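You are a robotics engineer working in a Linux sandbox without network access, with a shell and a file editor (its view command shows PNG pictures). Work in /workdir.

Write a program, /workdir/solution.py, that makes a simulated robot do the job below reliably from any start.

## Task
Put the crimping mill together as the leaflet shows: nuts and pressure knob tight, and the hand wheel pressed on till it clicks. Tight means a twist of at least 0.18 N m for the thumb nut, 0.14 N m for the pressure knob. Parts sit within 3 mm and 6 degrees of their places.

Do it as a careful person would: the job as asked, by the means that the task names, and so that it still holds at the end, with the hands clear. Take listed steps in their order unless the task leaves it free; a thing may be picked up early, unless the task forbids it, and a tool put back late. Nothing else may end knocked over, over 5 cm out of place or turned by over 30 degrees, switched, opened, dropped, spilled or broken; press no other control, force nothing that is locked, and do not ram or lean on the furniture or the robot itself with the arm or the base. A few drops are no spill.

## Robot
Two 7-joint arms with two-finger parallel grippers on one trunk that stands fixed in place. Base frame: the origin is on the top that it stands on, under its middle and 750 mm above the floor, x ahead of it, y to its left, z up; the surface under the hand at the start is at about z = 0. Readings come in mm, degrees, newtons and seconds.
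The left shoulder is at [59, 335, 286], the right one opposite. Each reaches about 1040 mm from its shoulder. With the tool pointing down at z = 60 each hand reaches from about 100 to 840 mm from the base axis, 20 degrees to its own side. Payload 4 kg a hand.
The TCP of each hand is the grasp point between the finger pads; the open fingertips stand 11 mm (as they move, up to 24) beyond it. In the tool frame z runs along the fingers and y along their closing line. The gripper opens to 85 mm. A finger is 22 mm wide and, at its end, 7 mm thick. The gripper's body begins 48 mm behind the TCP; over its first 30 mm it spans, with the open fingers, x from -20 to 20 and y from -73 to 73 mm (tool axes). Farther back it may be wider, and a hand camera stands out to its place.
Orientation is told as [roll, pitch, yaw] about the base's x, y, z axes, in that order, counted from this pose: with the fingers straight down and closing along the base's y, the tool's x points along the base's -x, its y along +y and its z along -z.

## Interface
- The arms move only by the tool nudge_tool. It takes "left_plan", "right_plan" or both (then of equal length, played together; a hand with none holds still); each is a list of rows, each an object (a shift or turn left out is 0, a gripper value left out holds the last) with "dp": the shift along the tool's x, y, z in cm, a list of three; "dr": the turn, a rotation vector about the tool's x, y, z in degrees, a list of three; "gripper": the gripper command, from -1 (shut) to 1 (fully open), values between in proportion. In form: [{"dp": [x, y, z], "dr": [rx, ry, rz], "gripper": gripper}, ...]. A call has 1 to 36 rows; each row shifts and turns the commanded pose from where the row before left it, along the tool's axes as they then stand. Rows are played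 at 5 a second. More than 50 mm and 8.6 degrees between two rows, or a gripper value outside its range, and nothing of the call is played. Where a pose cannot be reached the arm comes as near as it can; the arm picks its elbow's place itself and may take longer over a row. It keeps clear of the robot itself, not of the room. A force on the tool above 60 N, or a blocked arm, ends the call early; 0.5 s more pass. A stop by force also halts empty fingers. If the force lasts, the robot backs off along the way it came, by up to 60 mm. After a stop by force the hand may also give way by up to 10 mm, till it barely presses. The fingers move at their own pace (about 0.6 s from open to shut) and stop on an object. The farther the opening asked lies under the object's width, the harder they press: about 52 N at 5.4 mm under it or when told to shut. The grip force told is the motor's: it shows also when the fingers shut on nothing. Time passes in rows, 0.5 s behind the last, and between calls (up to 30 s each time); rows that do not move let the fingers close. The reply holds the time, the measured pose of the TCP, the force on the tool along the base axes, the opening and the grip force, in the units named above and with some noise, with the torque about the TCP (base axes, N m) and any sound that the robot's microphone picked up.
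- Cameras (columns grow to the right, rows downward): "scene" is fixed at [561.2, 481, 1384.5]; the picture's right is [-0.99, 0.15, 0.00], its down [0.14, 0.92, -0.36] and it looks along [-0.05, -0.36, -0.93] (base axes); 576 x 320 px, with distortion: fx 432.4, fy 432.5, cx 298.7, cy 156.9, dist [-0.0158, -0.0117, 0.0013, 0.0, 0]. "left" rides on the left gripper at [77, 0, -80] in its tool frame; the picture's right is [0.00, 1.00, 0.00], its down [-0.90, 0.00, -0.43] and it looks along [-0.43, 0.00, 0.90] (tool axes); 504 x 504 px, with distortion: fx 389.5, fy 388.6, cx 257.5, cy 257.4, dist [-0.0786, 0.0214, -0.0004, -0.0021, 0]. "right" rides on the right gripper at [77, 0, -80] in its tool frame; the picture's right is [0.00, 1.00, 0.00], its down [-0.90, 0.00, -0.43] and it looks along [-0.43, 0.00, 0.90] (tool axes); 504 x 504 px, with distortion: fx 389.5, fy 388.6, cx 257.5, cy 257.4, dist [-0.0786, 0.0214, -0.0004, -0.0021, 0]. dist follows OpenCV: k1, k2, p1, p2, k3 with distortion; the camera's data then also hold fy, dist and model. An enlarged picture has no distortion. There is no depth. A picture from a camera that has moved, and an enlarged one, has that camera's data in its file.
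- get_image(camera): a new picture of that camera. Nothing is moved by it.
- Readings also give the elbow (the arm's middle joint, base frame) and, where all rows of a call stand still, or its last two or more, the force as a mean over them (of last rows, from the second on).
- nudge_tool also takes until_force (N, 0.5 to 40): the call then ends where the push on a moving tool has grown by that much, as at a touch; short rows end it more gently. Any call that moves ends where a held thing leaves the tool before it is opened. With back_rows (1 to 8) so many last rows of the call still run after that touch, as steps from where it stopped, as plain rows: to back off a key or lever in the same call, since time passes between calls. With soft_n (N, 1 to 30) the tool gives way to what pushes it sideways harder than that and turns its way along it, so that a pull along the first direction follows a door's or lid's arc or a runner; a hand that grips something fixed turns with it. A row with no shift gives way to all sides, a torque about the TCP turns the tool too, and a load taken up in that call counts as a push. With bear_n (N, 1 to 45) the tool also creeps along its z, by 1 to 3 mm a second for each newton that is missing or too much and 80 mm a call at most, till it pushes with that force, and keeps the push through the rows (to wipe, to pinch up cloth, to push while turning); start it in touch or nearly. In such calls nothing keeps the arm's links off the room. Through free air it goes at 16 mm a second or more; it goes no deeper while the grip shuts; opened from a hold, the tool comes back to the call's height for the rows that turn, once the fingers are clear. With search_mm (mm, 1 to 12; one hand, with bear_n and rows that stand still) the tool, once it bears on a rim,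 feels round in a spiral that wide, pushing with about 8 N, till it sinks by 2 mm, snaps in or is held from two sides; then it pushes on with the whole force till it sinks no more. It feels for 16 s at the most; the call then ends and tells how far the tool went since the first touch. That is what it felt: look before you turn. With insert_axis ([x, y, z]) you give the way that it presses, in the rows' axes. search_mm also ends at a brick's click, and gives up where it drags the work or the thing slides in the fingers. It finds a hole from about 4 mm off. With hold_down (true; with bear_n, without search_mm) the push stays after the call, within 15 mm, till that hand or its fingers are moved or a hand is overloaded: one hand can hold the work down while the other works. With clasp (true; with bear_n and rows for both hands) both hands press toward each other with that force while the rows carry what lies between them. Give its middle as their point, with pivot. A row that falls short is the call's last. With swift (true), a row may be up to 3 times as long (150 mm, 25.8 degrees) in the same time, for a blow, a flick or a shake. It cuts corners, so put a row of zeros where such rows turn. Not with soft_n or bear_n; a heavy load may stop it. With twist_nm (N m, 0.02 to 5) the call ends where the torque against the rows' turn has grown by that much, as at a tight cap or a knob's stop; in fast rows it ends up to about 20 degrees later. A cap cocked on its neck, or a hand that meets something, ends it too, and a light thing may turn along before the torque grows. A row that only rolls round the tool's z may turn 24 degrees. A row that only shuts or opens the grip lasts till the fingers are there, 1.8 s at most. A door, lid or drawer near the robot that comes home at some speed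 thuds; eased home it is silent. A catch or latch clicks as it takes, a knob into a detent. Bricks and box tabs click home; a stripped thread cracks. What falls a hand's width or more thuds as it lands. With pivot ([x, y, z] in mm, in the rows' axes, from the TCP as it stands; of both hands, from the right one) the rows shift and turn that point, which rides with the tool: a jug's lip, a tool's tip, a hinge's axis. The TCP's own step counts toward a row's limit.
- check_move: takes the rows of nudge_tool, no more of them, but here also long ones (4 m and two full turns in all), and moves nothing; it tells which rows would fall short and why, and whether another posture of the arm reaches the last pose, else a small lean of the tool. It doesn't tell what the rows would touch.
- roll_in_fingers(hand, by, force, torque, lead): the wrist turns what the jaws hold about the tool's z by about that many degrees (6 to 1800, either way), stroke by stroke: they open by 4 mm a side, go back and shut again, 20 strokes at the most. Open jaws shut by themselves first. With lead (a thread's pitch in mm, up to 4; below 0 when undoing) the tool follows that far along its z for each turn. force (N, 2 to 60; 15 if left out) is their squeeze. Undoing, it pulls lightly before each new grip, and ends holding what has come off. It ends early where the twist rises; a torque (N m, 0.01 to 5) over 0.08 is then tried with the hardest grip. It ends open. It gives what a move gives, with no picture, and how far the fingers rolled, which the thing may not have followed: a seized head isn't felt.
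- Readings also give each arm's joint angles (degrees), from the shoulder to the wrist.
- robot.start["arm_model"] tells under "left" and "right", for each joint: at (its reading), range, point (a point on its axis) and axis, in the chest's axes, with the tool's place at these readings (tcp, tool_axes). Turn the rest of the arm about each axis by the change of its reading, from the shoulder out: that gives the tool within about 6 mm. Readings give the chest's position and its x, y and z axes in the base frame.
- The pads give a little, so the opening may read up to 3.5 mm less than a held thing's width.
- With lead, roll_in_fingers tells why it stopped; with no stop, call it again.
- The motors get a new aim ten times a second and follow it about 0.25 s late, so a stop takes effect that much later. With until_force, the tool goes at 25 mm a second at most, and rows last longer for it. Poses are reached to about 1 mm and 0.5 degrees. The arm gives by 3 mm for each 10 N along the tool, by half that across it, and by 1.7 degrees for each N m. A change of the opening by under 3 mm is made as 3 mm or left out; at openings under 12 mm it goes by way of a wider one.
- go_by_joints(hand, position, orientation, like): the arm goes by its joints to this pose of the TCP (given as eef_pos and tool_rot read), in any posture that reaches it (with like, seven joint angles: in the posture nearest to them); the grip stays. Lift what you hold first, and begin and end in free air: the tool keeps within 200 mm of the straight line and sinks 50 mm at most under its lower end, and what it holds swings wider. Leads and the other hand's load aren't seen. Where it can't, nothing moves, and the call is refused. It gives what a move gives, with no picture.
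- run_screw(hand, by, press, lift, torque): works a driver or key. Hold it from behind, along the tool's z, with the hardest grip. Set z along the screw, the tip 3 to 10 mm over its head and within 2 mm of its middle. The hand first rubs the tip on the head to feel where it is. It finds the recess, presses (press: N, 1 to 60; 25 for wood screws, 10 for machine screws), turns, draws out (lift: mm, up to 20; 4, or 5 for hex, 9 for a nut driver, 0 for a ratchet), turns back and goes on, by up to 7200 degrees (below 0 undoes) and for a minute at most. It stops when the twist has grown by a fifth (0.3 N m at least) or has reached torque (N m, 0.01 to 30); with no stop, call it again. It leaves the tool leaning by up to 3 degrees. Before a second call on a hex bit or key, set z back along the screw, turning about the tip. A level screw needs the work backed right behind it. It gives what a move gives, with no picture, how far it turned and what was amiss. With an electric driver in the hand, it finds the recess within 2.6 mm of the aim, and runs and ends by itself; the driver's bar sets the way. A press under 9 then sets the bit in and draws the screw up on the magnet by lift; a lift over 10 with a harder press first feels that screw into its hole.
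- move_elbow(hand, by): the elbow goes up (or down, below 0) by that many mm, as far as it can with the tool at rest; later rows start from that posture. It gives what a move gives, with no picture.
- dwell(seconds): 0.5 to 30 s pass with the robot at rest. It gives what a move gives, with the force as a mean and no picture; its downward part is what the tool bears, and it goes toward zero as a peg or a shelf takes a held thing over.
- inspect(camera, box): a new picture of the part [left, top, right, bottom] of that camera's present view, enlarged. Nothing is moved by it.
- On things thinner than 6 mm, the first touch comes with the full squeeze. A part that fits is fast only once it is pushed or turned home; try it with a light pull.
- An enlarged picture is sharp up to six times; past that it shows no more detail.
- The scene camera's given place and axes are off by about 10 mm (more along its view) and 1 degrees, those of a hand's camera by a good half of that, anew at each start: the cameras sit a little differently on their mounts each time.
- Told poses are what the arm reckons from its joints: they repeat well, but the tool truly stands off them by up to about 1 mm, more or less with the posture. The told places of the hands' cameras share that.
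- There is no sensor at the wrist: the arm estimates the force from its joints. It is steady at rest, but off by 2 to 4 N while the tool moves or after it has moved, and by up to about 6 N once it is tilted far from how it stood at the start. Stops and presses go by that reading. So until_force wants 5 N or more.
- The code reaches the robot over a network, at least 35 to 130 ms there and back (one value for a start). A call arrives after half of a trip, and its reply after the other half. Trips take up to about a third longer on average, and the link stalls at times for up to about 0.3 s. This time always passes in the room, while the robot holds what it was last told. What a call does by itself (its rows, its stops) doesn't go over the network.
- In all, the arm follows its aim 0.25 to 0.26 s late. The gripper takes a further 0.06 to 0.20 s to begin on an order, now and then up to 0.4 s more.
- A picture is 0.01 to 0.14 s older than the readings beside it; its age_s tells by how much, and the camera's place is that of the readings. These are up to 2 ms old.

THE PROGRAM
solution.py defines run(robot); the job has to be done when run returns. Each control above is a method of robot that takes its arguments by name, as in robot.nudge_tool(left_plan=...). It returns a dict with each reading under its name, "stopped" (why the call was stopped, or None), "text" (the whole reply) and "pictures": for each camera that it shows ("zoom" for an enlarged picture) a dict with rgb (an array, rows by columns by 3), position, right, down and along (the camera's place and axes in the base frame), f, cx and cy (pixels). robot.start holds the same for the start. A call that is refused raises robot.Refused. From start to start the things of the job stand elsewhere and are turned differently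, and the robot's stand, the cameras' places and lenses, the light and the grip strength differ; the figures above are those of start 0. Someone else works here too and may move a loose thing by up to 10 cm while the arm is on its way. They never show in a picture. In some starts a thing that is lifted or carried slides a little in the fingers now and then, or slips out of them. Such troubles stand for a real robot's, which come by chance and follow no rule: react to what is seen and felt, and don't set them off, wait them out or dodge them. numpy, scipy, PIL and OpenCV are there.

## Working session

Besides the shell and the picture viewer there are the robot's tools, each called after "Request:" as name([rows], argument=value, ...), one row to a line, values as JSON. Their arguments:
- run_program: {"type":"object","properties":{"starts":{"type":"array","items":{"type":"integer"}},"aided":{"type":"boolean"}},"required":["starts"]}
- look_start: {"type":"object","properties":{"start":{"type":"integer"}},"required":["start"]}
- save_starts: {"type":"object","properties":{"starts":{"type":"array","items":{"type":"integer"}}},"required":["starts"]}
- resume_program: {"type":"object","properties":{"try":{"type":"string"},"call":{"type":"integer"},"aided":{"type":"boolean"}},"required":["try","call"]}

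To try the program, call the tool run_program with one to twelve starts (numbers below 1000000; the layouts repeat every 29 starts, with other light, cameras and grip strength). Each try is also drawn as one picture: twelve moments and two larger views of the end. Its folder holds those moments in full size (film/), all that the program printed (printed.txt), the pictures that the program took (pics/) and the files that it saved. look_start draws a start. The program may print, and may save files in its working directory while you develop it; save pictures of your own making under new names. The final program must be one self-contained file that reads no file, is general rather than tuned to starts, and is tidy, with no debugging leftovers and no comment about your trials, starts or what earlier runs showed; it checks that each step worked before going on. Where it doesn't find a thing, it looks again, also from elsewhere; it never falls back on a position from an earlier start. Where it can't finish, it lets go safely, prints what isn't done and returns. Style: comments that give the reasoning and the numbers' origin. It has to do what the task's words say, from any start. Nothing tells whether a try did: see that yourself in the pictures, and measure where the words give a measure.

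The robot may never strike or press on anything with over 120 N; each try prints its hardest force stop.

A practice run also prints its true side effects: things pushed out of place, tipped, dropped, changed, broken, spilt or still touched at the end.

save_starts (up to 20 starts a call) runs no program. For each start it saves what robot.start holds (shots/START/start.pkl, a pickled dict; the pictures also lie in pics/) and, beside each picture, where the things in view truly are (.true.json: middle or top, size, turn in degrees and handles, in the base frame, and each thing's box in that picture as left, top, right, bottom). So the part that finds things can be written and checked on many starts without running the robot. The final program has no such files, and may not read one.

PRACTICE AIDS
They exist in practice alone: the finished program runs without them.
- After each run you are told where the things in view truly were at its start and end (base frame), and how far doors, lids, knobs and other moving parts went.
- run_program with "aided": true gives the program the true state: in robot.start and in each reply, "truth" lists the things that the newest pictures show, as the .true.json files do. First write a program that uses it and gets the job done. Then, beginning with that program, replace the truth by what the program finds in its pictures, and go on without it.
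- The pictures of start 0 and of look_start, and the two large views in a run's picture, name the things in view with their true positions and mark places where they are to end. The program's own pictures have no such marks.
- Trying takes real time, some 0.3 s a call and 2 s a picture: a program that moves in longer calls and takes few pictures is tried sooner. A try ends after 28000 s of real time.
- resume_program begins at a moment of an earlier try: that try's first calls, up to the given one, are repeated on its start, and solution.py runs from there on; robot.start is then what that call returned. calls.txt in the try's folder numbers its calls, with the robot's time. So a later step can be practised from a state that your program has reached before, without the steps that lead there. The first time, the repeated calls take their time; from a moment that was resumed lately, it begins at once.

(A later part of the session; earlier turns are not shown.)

```bash
cd /workdir/dev; cat m4_plan.py
```

```text
# ---------------------------------------------------------------- planning grips
class Relief:
    """The height of all that stands on the table, in cells of 1 mm."""

    CORNER, SIZE = np.array([-200, -950]), np.array([1400, 1900])

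    def __init__(self, things, ground=0.0):
        heights = np.full(self.SIZE, ground, np.float32)
        for thing in things:
            (x, y), patch = relief_patch(thing.kind.shape, tuple(thing.pose.round(4).ravel()))
            part = heights[x:x + patch.shape[0], y:y + patch.shape[1]]
            np.maximum(part, patch, out=part)
        self.grown = {0: heights}

    @classmethod
    def cells(cls, points):
        return np.clip(np.rint(points[..., :2]).astype(int) - cls.CORNER, 0, cls.SIZE - 1)

    def heights(self, points, room=0):
        """The greatest height within room mm (an even number) of each point."""
        if room not in self.grown:
            # Crosses and squares in turn grow it by an octagon, which is near enough to a circle and much quicker.
            crossed = cv2.dilate(self.grown[0], cv2.getStructuringElement(cv2.MORPH_CROSS, (3, 3)), iterations=room // 2)
            self.grown[room] = cv2.dilate(crossed, np.ones((room + 1, room + 1)))
        return self.grown[room][tuple(self.cells(points).T)]

    def lift(self, points, room=0):
        """How far the points have to rise to be clear of everything within room mm; below 0 where they are."""
        return float((self.heights(points, room) - points[:, 2]).max())


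@functools.lru_cache(64)
def relief_patch(shape, pose):
    """The heights of a shape at a pose (16 numbers), found by rays from far above, and the first cell of them."""
    pose, far = np.reshape(pose, (4, 4)), 1e6
    cells = Relief.cells(carry(pose, shape.skin))
    low, high = np.maximum(cells.min(0) - 2, 0), np.minimum(cells.max(0) + 3, Relief.SIZE)
    x, y = np.mgrid[low[0]:high[0], low[1]:high[1]]
    feet, back = np.c_[np.c_[x.ravel(), y.ravel()] + Relief.CORNER, np.zeros(x.size)], inverse(pose)
    entry = shape.entry(carry(back, (*pose[:2, 3], far)), carry(back, feet), 0.0)
    return low, (far * (1 - entry)).reshape(x.shape).astype(np.float32)


APPROACH_SLACK, RELEASE_SLACK = 9, 4    # by how much the fingers stand wider than the part, before and after the grip
TIP_GAP = 0.8                           # between the finger tips and what lies under them
STEEPEST = 56                           # degrees of tilt; beyond, the gripper's body comes down on the table
LEAST_HOLD = 0.2


@functools.cache
def finger_sweep(width, slack):
    """Points all over the hand, both shut on this width and opened by the slack."""
    return np.vstack([hand_shape(round(width + slack)).skin, hand_shape(round(width), False).skin])


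def drawn_back(tool, relief, points, spare=0.0):
    """The tool's pose, slid up between its pads till the points are clear but for spare mm; None if they never are."""
    up = unit(EZ - tool[2, 1] * tool[:3, 1])
    for _ in range(3):
        lift = relief.lift(carry(tool, points)) + TIP_GAP - spare
        if lift < 0.05:
            return tool
        tool = shift(up * lift / up[2]) @ tool
    return None


def cramped(tool, relief, points):
    """A cost for what stands within 4 mm beside the hand."""
    return min(1.5, 0.3 * max(0.0, relief.lift(carry(tool, points), 4)))


def grips_on(kind, pose, relief):
    """All grips on a part that lies at this pose: (faces, the tool's pose in the part's axes, cost)."""
    grips = []
    for faces in kind.faces:
        if abs((pose @ faces.axes)[2, 1]) > 0.65:
            continue
        points = finger_sweep(faces.width, APPROACH_SLACK)
        for angle, flip in itertools.product(range(0, 360, 5), (0, 180)):
            grip = faces.axes @ turn(EY, angle) @ turn(EZ, flip)
            tilt = tilt_of(pose @ grip)
            if tilt > STEEPEST:
                continue
            bite = carry(inverse(grip), faces.patch)[:, 2].max() + 2.5
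            tool = drawn_back(pose @ grip @ shift(0, 0, bite - finger_tip(faces.width)), relief, points)
            if tool is not None and faces.hold(inverse(pose) @ tool) >= LEAST_HOLD:
                grips.append((faces, inverse(pose) @ tool, 0.03 * tilt + cramped(tool, relief, points)))
    return grips


class Plan:
    """How a part is moved: by which hand and grip, to which pose, and how far short of that it is let go.

    seat is that pose in the frame's axes, or None if the part is only set down to be taken afresh.
    """

    def __init__(self, hand, faces, grip, target, seat, drop, cost):
        self.hand, self.faces, self.grip, self.target = hand, faces, grip, target
        self.seat, self.drop, self.cost = seat, drop, cost


def plans_for(kind, pose, grips, targets, hands, relief):
    """Yields ways to bring a part from its pose to one of the targets (pose, seat), roughly the cheapest first.

    hands holds what each hand costs in itself.
    """
    if not grips or not targets:
        return
    seated = targets[0][1] is not None
    held = np.array([grip for _, grip, _ in grips])
    taken, placed = pose @ held, np.array([target for target, _ in targets])[None] @ held[:, None]
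    lean = tilt_of(placed)
    fits = np.array([faces.fits or not seated for faces, _, _ in grips])[:, None]
    common = np.array([cost + 4 * (1 - faces.hold(grip)) for faces, grip, cost in grips])[:, None]
    common = np.where(fits & (lean < STEEPEST), common + 0.05 * lean, np.inf)
    above = shift(0, 0, 20 + kind.entry * seated)
    threaded = seated and kind.thread is not None
    costs = np.array([common + extra + 2 * (threaded and ~hand.can_screw(placed))
                      + 0.002 * apart_in_turn(hand.pose, taken)[:, None]
                      + np.maximum(hand.strain(taken), hand.strain(shift(0, 0, 50) @ taken))[:, None]
                      + np.maximum(hand.strain(placed), hand.strain(above @ placed)) for hand, extra in hands.items()])
    for index in np.argsort(costs, axis=None):
        if not np.isfinite(costs.flat[index]):
            return
        h, g, t = np.unravel_index(index, costs.shape)
        (faces, grip, _), (target, seat) = grips[g], targets[t]
        points, allowed = finger_sweep(faces.width, RELEASE_SLACK), kind.drop * seated
        tool = drawn_back(target @ grip, relief, points, allowed)
        if tool is None:
            continue
        shallower = inverse(target) @ tool
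        hold = faces.hold(shallower)
        if hold < LEAST_HOLD or relief.lift(carry(pose @ shallower, finger_sweep(faces.width, APPROACH_SLACK))) > 0:
            continue
        drop = float(np.clip(relief.lift(carry(tool, points)) + TIP_GAP, 0, allowed))
        more = 4 * (faces.hold(grip) - hold) + 0.03 * drop + cramped(shift(0, 0, drop) @ tool, relief, points) * (not seated)
        yield costs.flat[index], Plan(list(hands)[h], faces, shallower, target, seat, drop, costs.flat[index] + more)


def cheapest(plans):
    """The best of plans that come with a rising lower bound of their cost; None if there is none."""
    best = None
    for bound, plan in plans:
        if best and bound >= best.cost:
            break
        if not best or plan.cost < best.cost:
            best = plan
    return best


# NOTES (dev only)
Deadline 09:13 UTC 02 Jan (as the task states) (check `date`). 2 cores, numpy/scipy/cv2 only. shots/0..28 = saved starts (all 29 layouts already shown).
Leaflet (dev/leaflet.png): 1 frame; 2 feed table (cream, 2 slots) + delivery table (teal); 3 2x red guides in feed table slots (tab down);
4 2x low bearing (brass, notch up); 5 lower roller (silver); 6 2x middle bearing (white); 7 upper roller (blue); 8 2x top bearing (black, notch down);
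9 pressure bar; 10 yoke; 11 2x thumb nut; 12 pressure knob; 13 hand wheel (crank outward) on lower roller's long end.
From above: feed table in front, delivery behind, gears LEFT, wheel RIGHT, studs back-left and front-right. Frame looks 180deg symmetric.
R(tool)=Rz(yaw)Ry(pitch)Rx(roll)@diag(-1,1,-1). Arms mirrored; j7=0 when yaw=azimuth(from shoulder)+180; j7 rises with yaw for RIGHT, falls for LEFT. nudge returns no pictures; picture ~0.4s real.
```

```bash
cd /workdir/dev; cat m3_arm.py; cat m2_fit.py
```

```text
# ---------------------------------------------------------------- the arms
UPPER_ARM, FOREARM, WRIST = 421.0, 314.4, 309.5     # from the arm model; WRIST is from the wrist's middle to the TCP
FINGERS_DOWN = turn(EY, 180)
NOMINAL_MOUNT = shift(77, 0, -79.7) @ turn(EZ, 90) @ turn(EX, -25.49)
REST_JOINTS = [-36, 20, 0, 85, 0, 75, 0]    # the same for both arms, which are mirrored
ROW_TURN = 7.8      # degrees; a row may turn 8.6, and the first one also makes up for the arm's lag


class Trouble(Exception):
    """A step did not work; the text tells what was seen or felt."""


class Impasse(Trouble):
    """A trouble that beginning the step afresh would not mend."""


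class Link:
    """The robot and its latest readings."""

    def __init__(self, robot):
        self.robot, self.readings, self.sounds = robot, dict(robot.start), []

    def call(self, control, **arguments):
        try:
            reply = getattr(self.robot, control)(**arguments)
        except self.robot.Refused as refusal:
            raise Trouble(f"{control} was refused: {refusal}") from refusal
        self.readings.update(reply)
        self.sounds += [reply["heard"]] if reply.get("heard") else []
        return reply


@functools.cache
def pointing_down(*tilts):
    """Turns of the tool: straight down or tilted so much to eight sides, and each of these at all headings."""
    leans = [np.eye(4)] + [turn(turn(EZ, way)[:3, 0], tilt) for tilt in tilts for way in range(0, 360, 45)]
    return np.array([lean @ turn(EZ, yaw) @ FINGERS_DOWN for lean in leans for yaw in range(0, 360, 20)])


def wrist_of(poses):
    return poses[..., :3, 3] - WRIST * poses[..., :3, 2]


def dot(a, b):
    return (a * b).sum(-1)


def tilt_of(poses):
    return np.degrees(np.arccos(np.clip(-poses[..., 2, 2], -1, 1)))


def wrist_roll(poses, forearms):
    """The angle of the last joint: that of the tool's -y from the wrist's bending axis."""
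    z, back = poses[..., :3, 2], -poses[..., :3, 1]
    hinge = unit(np.cross(forearms, z))
    return np.degrees(np.arctan2(dot(np.cross(hinge, back), z), dot(hinge, back)))


def beyond(value, easy, most):
    """A cost that is 0 as far as easy, 2 at most, and endless past it."""
    share = (value - easy) / (most - easy)
    return np.where(share > 1, np.inf, 2 * np.maximum(share, 0) ** 2)


class Hand:
    """One arm with its gripper and its camera."""

    def __init__(self, link, side):
        self.link, self.side, self.outward = link, side, 1 if side == "left" else -1
        points = link.readings["arm_model"][side]["point"]
        self.shoulder = np.add(link.readings["chest position"], (*points[0][:2], points[1][2]))
        self.lens = link.readings["pictures"][side]
        self.mount = np.eye(4)      # by which the camera sits off its told pose
        self.offset = np.zeros(3)   # from the told TCP to the one that follows from the camera's steadier pose
        self.aim = self.pose        # the commanded pose, from which the rows count
        self.leaflet = None         # its pose, once it is known: nothing else stands as high as the upper arm goes
        self.load, self.faces = None, None      # the thing in the fingers, and by which faces they hold it
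        self.taken = self.load_pose = None      # its pose in the tool's axes: as it was taken, and as last seen
        # At rest the hand stands 36 degrees to its own side, clear of all that the other one does.
        self.rest = shift(self.shoulder + (360, 265 * self.outward, 80)) @ turn(EZ, 180 + 36 * self.outward) @ FINGERS_DOWN

    def reading(self, name):
        return np.array(self.link.readings[f"{self.side}_{name}"], float)

    @property
    def pose(self):
        pose = shift(self.reading("eef_pos") + self.offset)
        pose[:3, :3] = Rotation.from_euler("xyz", self.reading("tool_rot"), degrees=True).as_matrix()
        return pose @ FINGERS_DOWN

    @property
    def opening(self):
        return float(self.reading("width"))

    def outline(self):
        """Points all over the hand and what it holds, in the tool's axes."""
        points = hand_shape(round(self.opening)).skin
        return np.vstack([points, carry(self.load_pose, self.load.kind.shape.skin)]) if self.load else points

    # -------- reach
    def forearms(self, wrists):
        """The forearm's direction for each place of the wrist, with the elbow on top."""
        line = wrists - self.shoulder
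        length = np.clip(np.linalg.norm(line, axis=-1, keepdims=True), 200, UPPER_ARM + FOREARM - 1)
        ahead = unit(line)
        along = (UPPER_ARM ** 2 - FOREARM ** 2 + length ** 2) / (2 * length)
        return unit((length - along) * ahead - np.sqrt(UPPER_ARM ** 2 - along ** 2) * unit(EZ - ahead[..., 2:] * ahead))

    def headroom(self, wrists):
        """By how much the arm clears the leaflet. It is 100 mm thick near the shoulder, and 120 farther out."""
        if self.leaflet is None:
            return np.full(wrists.shape[:-1], np.inf)
        board, half = LEAFLET.shape.boxes[0]
        shoulder, elbows, wrists = (carry(inverse(self.leaflet @ board), points) for points in (
            self.shoulder, wrists - FOREARM * self.forearms(wrists), wrists))
        axis = [(shoulder + share * (elbows - shoulder), 50 if share < 0.4 else 60) for share in np.arange(0.15, 1, 0.07)]
        axis += [(elbows + share * (wrists - elbows), 60) for share in np.arange(0, 1, 0.15)]
        return np.min([np.linalg.norm(point - np.clip(point, -half, half), axis=-1) - radius for point, radius in axis], 0)

    def elbow_astray(self):
        wrist = wrist_of(self.pose)
        return np.linalg.norm(wrist - FOREARM * self.forearms(wrist) - self.reading("elbow"))

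    def strain(self, poses):
        """What it costs to hold each pose; endless where a joint is at its end or the arm is too near something."""
        wrists = wrist_of(poses)
        forearms, z = self.forearms(wrists), poses[..., :3, 2]
        length = np.linalg.norm(wrists - self.shoulder, axis=-1)
        bend = np.degrees(np.arccos(np.clip(dot(forearms, z), -1, 1)))
        elbow_axis = unit(np.cross(EZ, wrists - self.shoulder))
        twist = np.degrees(np.arccos(np.clip(dot(unit(np.cross(forearms, z)), elbow_axis), -1, 1)))
        across = -np.minimum(self.outward * wrists[..., 1], self.outward * poses[..., 1, 3])
        from_other_arm = np.min([np.linalg.norm((wrists + ahead * z - self.shoulder * (1, -1, 1))[..., :2], axis=-1)
                                 for ahead in (0, 210)], axis=0)
        # The elbow's range leaves 245 to 735 mm; the wrist bends by 117 degrees and rolls by 175. A straight wrist
        # is kept away from, since the joints before and behind it then spin.
        return (beyond(length, 670, 728) + beyond(-length, -320, -262) + beyond(bend, 95, 112) + beyond(-bend, -30, -12)
                + beyond(twist, 70, 115) + beyond(np.abs(wrist_roll(poses, forearms)), 125, 166)
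                + beyond(across, 150, 340) + beyond(-from_other_arm, -240, -150) + beyond(-self.headroom(wrists), -50, -6))

    def can_screw(self, poses):
        """Whether the tool points straight down, with room left in the wrist for a thread's first half turn."""
        return (tilt_of(poses) < 2) & (wrist_roll(poses, self.forearms(wrist_of(poses))) < -10)

    def links(self, pose):
        """Points along the forearm and the wrist, with the tool at this pose."""
        wrist = wrist_of(pose)
        return np.vstack([np.linspace(wrist - FOREARM * self.forearms(wrist), wrist, 8),
                          np.linspace(wrist, wrist + 140 * pose[:3, 2], 4)])

    def way_to(self, goal, relief):
        """Poses from here to the goal, over all that stands between; the wrist rolls the way that its stop leaves open."""
        start = self.aim
        share = np.linspace(0, 1, 81)[:, None]
        wrists = wrist_of(start) + share * (wrist_of(goal) - wrist_of(start))
        line = wrists - self.shoulder
        least = min(290, *np.linalg.norm(line[[0, -1]], axis=1))
        flat = np.maximum(np.linalg.norm(line[:, :2], axis=1), np.sqrt(np.maximum(least ** 2 - line[:, 2] ** 2, 0)))
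        wrists[:, :2] = self.shoulder[:2] + unit(line[:, :2]) * flat[:, None]
        z = unit(start[:3, 2] + share * (goal[:3, 2] - start[:3, 2]))
        forearms = self.forearms(wrists)
        true_roll = wrist_roll(start, unit(wrist_of(start) - self.reading("elbow")))
        first = true_roll + wrap(wrist_roll(start, forearms[0]) - true_roll)
        rolls = first + share[:, 0] * (wrist_roll(goal, forearms[-1]) - first)
        poses = np.array([upright(np.cross(axis, forearm), axis, wrist + WRIST * axis) @ turn(EZ, roll)
                          for wrist, axis, forearm, roll in zip(wrists, z, forearms, rolls)])
        # Near its ends the way keeps 12 mm off everything, and between them, where the arm cuts corners, 30 mm.
        outline, tcps = self.outline(), poses[:, :3, 3]
        tight, wide = (np.array([relief.lift(carry(pose, outline), room) + room for pose in poses]) for room in (12, 30))
        from_ends = np.min([np.linalg.norm((tcps - tcps[end])[:, :2], axis=1) for end in (0, -1)], axis=0)
        heights = tcps[:, 2] + np.maximum(tight + (wide - tight) * np.clip(from_ends / 50 - 0.4, 0, 1), 0)
        for _ in range(400):    # pulls the way tight over what it has to clear
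            heights[1:-1] = np.maximum(heights[1:-1], (heights[:-2] + heights[2:]) / 2)
        poses[:, 2, 3] = heights
        kept = [poses[0]]
        for pose, following in zip(poses[1:], poses[2:]):
            distance, angle = apart(kept[-1], following)
            if distance > 35 or angle > ROW_TURN:
                kept.append(pose)
        way = [start]
        for pose in (*kept, poses[-1], goal):
            if max(apart(way[-1], pose)) > 0.01:
                way += steps_between(way[-1], pose, 36)
        return way[1:]

    # -------- motion
    def call(self, control, **arguments):
        """Works a control, and notices at once when the load has gone from the fingers."""
        reply = self.link.call(control, **arguments)
        if self.load and (self.opening < self.faces.width / 2 - 1.5 or "left the tool" in (reply.get("stopped") or "")):
            thing, self.load, self.aim = self.load, None, self.pose
            thing.pose, thing.lost = self.pose @ self.load_pose, True
            raise Trouble(f"the {thing.kind.name} has left the fingers")
        return reply

    def nudge(self, rows, **options):
        return self.call("nudge_tool", **{f"{self.side}_plan": rows}, **options)

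    def follow(self, poses, **options):
        """Goes through the poses; returns why the robot stopped, or None."""
        poses = list(poses)
        while poses:
            poses = steps_between(self.aim, poses[0], 40) + poses[1:]   # the arm may have fallen short of the last one
            part, poses = poses[:35], poses[35:]
            twists = [twist_of(inverse(a) @ b) for a, b in zip([self.aim, *part], part)]
            reply = self.nudge([{"dp": (t[:3] / 10).tolist(), "dr": t[3:].tolist()} for t in twists] + [{}], **options)
            # The joints stick anywhere within half a mm of their aim, so only what lasts of a miss is made up for.
            distance, angle = apart(part[-1], self.pose)
            trusted = distance < 1.5 and angle < 1 and not reply["stopped"]
            self.aim = part[-1] @ small_move(twist_of(inverse(part[-1]) @ self.pose) / 4) if trusted else self.pose
            if reply["stopped"]:
                return reply["stopped"]
        return None

    def glide(self, goal, stride=20.0, **options):
        """Goes straight to the goal in rows of stride mm at most; returns why the robot stopped, or None."""
        return self.follow(steps_between(self.aim, goal, stride), **options)

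    def head_for(self, goal, relief):
        """Follows the way to the goal. Where the arm passes low over the leaflet, the elbow is raised every few rows."""
        way = np.reshape(self.way_to(goal, relief), (-1, 4, 4))
        for n, leg in enumerate(np.split(way, np.flatnonzero(self.headroom(wrist_of(way)) < 40)[::5])):
            if n and self.elbow_astray() > 40:
                self.raise_elbow()
            stopped = self.follow(leg)
            if stopped:
                raise Trouble(f"the {self.side} hand was stopped on its way: {stopped}")

    def travel(self, goal, relief):
        """Goes to the goal through free air."""
        for _ in range(3):
            self.head_for(goal, relief)
            distance, angle = apart(self.pose, goal)
            arrived = distance < 3 and angle < 1.5
            # An elbow that has sunk to the side could touch what the way was planned over.
            if not arrived or self.elbow_astray() > (40 if self.headroom(wrist_of(goal)) < 60 else 120):
                self.raise_elbow()
            if arrived:
                return
        raise Trouble(f"the {self.side} hand stays {distance:.0f} mm and {angle:.0f} degrees short of its goal")

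    def go_home(self, relief):
        """Goes to rest, and there into the posture that strain() reckons with: the shoulder faces the hand."""
        self.head_for(self.rest, relief)
        if apart(self.pose, self.rest)[0] > 10 or np.abs(self.reading("joint angles") - REST_JOINTS).max() > 60:
            self.link.call("go_by_joints", hand=self.side, position=self.rest[:3, 3].tolist(),
                           orientation=[0, 0, heading(-self.rest[:3, 0])], like=REST_JOINTS)
        self.raise_elbow()

    def push(self, step):
        """Moves the aim by a step (base axes) even though the tool can't follow, and reads the force at rest."""
        return self.nudge([{"dp": (step @ self.aim[:3, :3] / 10).tolist()}, {}, {}])

    def ease(self, way):
        """Takes back what the arm has been strained by, till less than 3 N push the tool this way."""
        for _ in range(8):
            force = self.reading("wrist_force") @ way
            if force < 3:
                break
            self.push(0.6 * force * way)    # arm and pads together give by 0.6 to 1 mm for each N
        self.aim = self.pose

    def raise_elbow(self):
        self.call("move_elbow", hand=self.side, by=300)
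        self.aim = self.pose

    def open_to(self, opening):
        self.nudge([{"gripper": float(np.clip(opening / 42.5 - 1, -1, 1))}])

    # -------- sight
    def look(self, point=None, field=None):
        """A picture of all that the camera sees, or enlarged on a field (mm) round a point."""
        size = np.array(self.lens["rgb"].shape[1::-1])
        middle, half = size / 2, size / 2
        if point is not None:
            local = carry(inverse(self.pose @ NOMINAL_MOUNT @ self.mount), point)
            slope = local[:2] / max(local[2], 1)
            bent = 1 + self.lens["dist"][0] * min(slope @ slope, 1)
            half = np.clip(self.lens["f"] * field / 2 / max(local[2], 1), size / 12, size / 2)
            middle = np.clip((self.lens["cx"], self.lens["cy"]) + self.lens["f"] * slope * bent, half, size - half)
        return self.picture(np.r_[middle - half, middle + half])

    def panorama(self):
        """All that the camera sees at twice the sharpness, joined from four enlarged quarters."""
        size = np.array(self.lens["rgb"].shape[1::-1])
        tiles = [self.picture(np.r_[corner, corner + 0.54 * size]) for corner in 0.46 * size * np.array(list(np.ndindex(2, 2)))]
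        focal, whole = 2 * self.lens["f"], tuple(2 * size + 40)
        centre, total, weights = np.array(whole) / 2, 0.0, 1e-6
        for tile in tiles:
            scale = focal / tile.focal
            move = np.c_[scale * np.eye(2), centre - scale * tile.centre]
            fade = np.outer(*(np.minimum(np.arange(n), np.arange(n)[::-1]) for n in tile.size[::-1])).astype(np.float32)
            weight = cv2.warpAffine(fade, move, whole)[..., None] + 1e-3 * cv2.warpAffine(
                np.ones_like(fade), move, whole, borderValue=1e-2)[..., None]
            total += weight * cv2.warpAffine(tile.rgb, move, whole, borderMode=cv2.BORDER_REPLICATE)
            weights += weight
        view = View(np.rint(total / weights).astype(np.uint8), focal, centre, tiles[0].camera, tiles[0].blockers)
        view.told = tiles[0].told
        return view

    def picture(self, box):
        picture = self.call("inspect", camera=self.side, box=[int(round(v)) for v in box])["pictures"]["zoom"]
        told = upright(picture["down"], picture["along"], picture["position"])
        tool = told @ inverse(NOMINAL_MOUNT)
        change = tool[:3, 3] - self.pose[:3, 3]
        self.offset, self.aim = self.offset + change, shift(change) @ self.aim
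        view = View(picture["rgb"], picture["f"], (picture["cx"], picture["cy"]), told @ self.mount,
                    [(hand_shape(round(self.opening), False), tool)])
        view.told, view.tool = told, tool
        return view


def steps_between(start, goal, stride):
    twist = twist_of(inverse(start) @ goal)
    count = int(np.ceil(max(np.linalg.norm(twist[:3]) / stride, np.linalg.norm(twist[3:]) / ROW_TURN, 1e-6)))
    return [start @ small_move(twist * (n + 1) / count) for n in range(count)]


# ---------------------------------------------------------------- matching shapes to pictures
class View:
    """An undistorted picture, the pose of its camera (x right, y down, z along) and what blocks its sight."""

    def __init__(self, rgb, focal, centre, camera, blockers=()):
        self.rgb, self.focal, self.centre = rgb, focal, np.array(centre, float)
        self.camera, self.blockers = camera, list(blockers)
        self.size = np.array(rgb.shape[1::-1])
        # The root lifts the edges within black parts to the strength of those within pale ones.
        self.levels = [cv2.GaussianBlur(16 * np.sqrt(rgb.astype(np.float32) + 10), (0, 0), 0.9)]

    def white(self):
        """The colour of the table: that of the brighter ones among the pixels that have little colour."""
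        pixels = self.rgb[::4, ::4].reshape(-1, 3).astype(np.float32)
        order = np.argsort(pixels.min(1) - 0.5 * np.ptp(pixels, axis=1))
        return np.median(pixels[order[-len(order) // 5:]], axis=0) + 1

    def level(self, n):
        while len(self.levels) <= n:
            self.levels.append(cv2.GaussianBlur(self.levels[-1], (0, 0), 0.8 * 2 ** (len(self.levels) - 1) * 1.7))
        return self.levels[n]

    def project(self, points):
        local = carry(inverse(self.camera), points)
        return self.focal * local[..., :2] / np.maximum(local[..., 2:], 1.0) + self.centre

    def ray(self, pixels):
        pixels = np.asarray(pixels, float)
        local = np.concatenate([(pixels - self.centre) / self.focal, np.ones(pixels.shape[:-1] + (1,))], -1)
        return local @ self.camera[:3, :3].T

    def on_plane(self, pixels, height):
        ray, eye = self.ray(pixels), self.camera[:3, 3]
        return eye + ray * (height - eye[2]) / np.minimum(ray[..., 2:], -1e-3)

    def scale_at(self, point):
        """Pixels for each mm at this point."""
        return self.focal / max(carry(inverse(self.camera), point)[2], 1.0)

    def shows(self, points, others=(), border=4):
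        pixels = self.project(points)
        seen = ((pixels > border) & (pixels < self.size - border)).all(1)
        for shape, pose in [*self.blockers, *others]:
            back = inverse(pose)
            seen[seen] = shape.entry(carry(back, self.camera[:3, 3]), carry(back, points[seen]), 0.4) >= 1
        return seen

    def uncovered(self, others, floor):
        """A mask that is 0 where the hand shows, or what of the others rises above the floor."""
        mask = np.ones(self.rgb.shape[:2], np.uint8)
        for shape, pose in [*self.blockers, *others]:
            for corners in shape.corners * (not shape.backdrop):
                corners = carry(pose, corners)
                if corners[:, 2].max() > floor + 2:
                    cv2.fillConvexPoly(mask, cv2.convexHull(np.rint(self.project(corners)).astype(np.int32)), 0)
        return mask

    def edges_of(self, shape, pose, others=()):
        """The shape's edge points that this view shows (own axes) and the edges' normals in the picture."""
        points, tangents = shape.edges_from(carry(inverse(pose), self.camera[:3, 3]))
        seen = self.shows(carry(pose, points), others)
        points, tangents = points[seen], tangents[seen]
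        along = unit(self.project(carry(pose, points + 0.1 * tangents)) - self.project(carry(pose, points)))
        return points, np.c_[-along[:, 1], along[:, 0]]

    def steps_across(self, pixels, normals, reach):
        """The four strongest steps in colour within reach px across each edge point: (offsets, strengths)."""
        level = int(np.clip(np.log2(reach / 6), 0, 3))
        stride, count = 2.0 ** level, int(np.ceil(reach / 2 ** level)) + 2
        offsets = np.arange(-count, count + 1) * stride
        line = pixels[:, None] + offsets[None, :, None] * normals[:, None]
        along = np.c_[normals[:, 1], -normals[:, 0]][:, None] * stride
        profile = sum(cv2.remap(self.level(level), (line + k * along).astype(np.float32), None, cv2.INTER_LINEAR,
                                borderMode=cv2.BORDER_REPLICATE) for k in (-1.5, 0, 1.5)) / 3
        slope = np.linalg.norm(profile[:, 2:] - profile[:, :-2], axis=2) / 2
        before, here, after = slope[:, :-2], slope[:, 1:-1], slope[:, 2:]
        strength = np.where((here >= before) & (here > after), here, 0)
        place = offsets[2:-2] + stride * np.clip((after - before) / (2 * (2 * here - before - after) + 1e-6), -1, 1)
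        best = np.argsort(-strength, axis=1)[:, :4]
        return np.take_along_axis(place, best, 1), np.take_along_axis(strength, best, 1)


FAINT, PLAIN = 1.2, 6.0     # slopes of the lifted picture: what grain gives, and what a plain edge gives at least


class Fit:
    """A pose that was matched; support is the share of the edges in view that lie on a step in colour.

    In it, edges count less than by their number where many run the same way.
    """

    def __init__(self, pose, support=0.0, count=0, information=None):
        self.pose, self.support, self.count, self.information = pose, support, count, information


def fit_edges(shape, pose, views, reach, spread, others=(), expected=None):
    """Moves the shape till its edges lie on the pictures' edges, from within reach mm.

    spread is how far the pose may well lie from the expected one: mm and degrees, in that pose's axes,
    or a 6 x 6 information matrix. A seventh unknown lets the shape swell or shrink by some 0.2 mm, as rounded
    edges and glare make it seem to; else that would pass for a change of its distance.
    """
    expected = pose if expected is None else expected
    prior = np.eye(7) / 0.2 ** 2
    prior[:6, :6] = spread if np.ndim(spread) == 2 else np.diag(1 / np.square(np.array(spread, float)))
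    scales = [view.scale_at(pose[:3, 3]) for view in views]
    reaches = [reach]
    while reaches[-1] > max(3 / max(scales), 2.5 * shape.rough):
        reaches.append(reaches[-1] / 2)
    swell = 0.0
    for reach in reaches + reaches[-1:]:
        found = []
        for view, scale in zip(views, scales):
            points, normals = view.edges_of(shape, pose, others)
            if len(points):
                outward = (points - shape.middle) / shape.radius
                pixels, window = view.project(carry(pose, points + swell * outward)), max(reach * scale, 2.5)
                found.append((view, points, outward, normals, pixels, window, *view.steps_across(pixels, normals, window)))
        if not found:
            return Fit(pose)
        for _ in range(3):
            information, pull, agreeing, shares = np.zeros((7, 7)), np.zeros(7), [], []
            for view, points, outward, normals, pixels, window, places, strengths in found:
                to_camera = inverse(view.camera) @ pose
                local = carry(to_camera, points + swell * outward)
                now = view.focal * local[:, :2] / local[:, 2:] + view.centre
                misses = places - ((now - pixels) * normals).sum(1)[:, None]
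                # Steps beyond the plain strength count a little more, so that an outline wins over its shadow.
                sure = np.clip((strengths - FAINT) / (PLAIN - FAINT), 0, 1)
                liking = sure * np.maximum(strengths / PLAIN, 1) ** 0.3 * np.exp(-2 * (misses / window) ** 2)
                pick = np.arange(len(points)), liking.argmax(1)
                miss = misses[pick]
                weight = sure[pick] / (1 + (miss / (0.3 * window)) ** 2) ** 2
                # Neighbouring points share their errors, so each counts as if it were 0.5 windows off.
                weight /= (0.5 * window) ** 2
                push = np.c_[normals, -(normals * local[:, :2]).sum(1) / local[:, 2]] * view.focal / local[:, 2:]
                push = push @ to_camera[:3, :3]
                slopes = np.c_[push, np.cross(points, push) * np.pi / 180, (push * outward).sum(1)]
                information += slopes.T @ (slopes * weight[:, None])
                pull += slopes.T @ (weight * miss)
                allowed = max(1.2, shape.rough * view.focal / local[:, 2].mean())
                agreeing.append((np.sqrt(sure) * (np.abs(misses) < allowed)).max(1))
                ways = np.rint(np.arctan2(*normals.T) * 6 / np.pi).astype(int) % 6
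                shares.append(np.maximum(np.bincount(ways)[ways], 12) ** -0.5)
            step = np.linalg.solve(information + prior, pull - prior @ np.r_[twist_of(inverse(expected) @ pose), swell])
            pose, swell = pose @ small_move(step[:6]), swell + step[6]
    agreeing = np.concatenate(agreeing)
    return Fit(pose, np.average(agreeing, weights=np.concatenate(shares)), len(agreeing), information[:6, :6])


def settle(shape, pose, views, reach, spread, others=(), expected=None, enough=0.8):
    """fit_edges, begun again from beside its result while that helps, since edges side by side pass for one another."""
    expected = pose if expected is None else expected
    best = fit_edges(shape, pose, views, reach, spread, others, expected)
    while best.support < enough:
        tries = [fit_edges(shape, best.pose @ shift(0.75 * reach * side * axis), views, reach, spread, others, expected)
                 for axis in np.eye(3) for side in SIDES]
        better = max(tries, key=lambda fit: fit.support)
        if better.support < best.support + 0.02:
            break
        best = better
    return best
```

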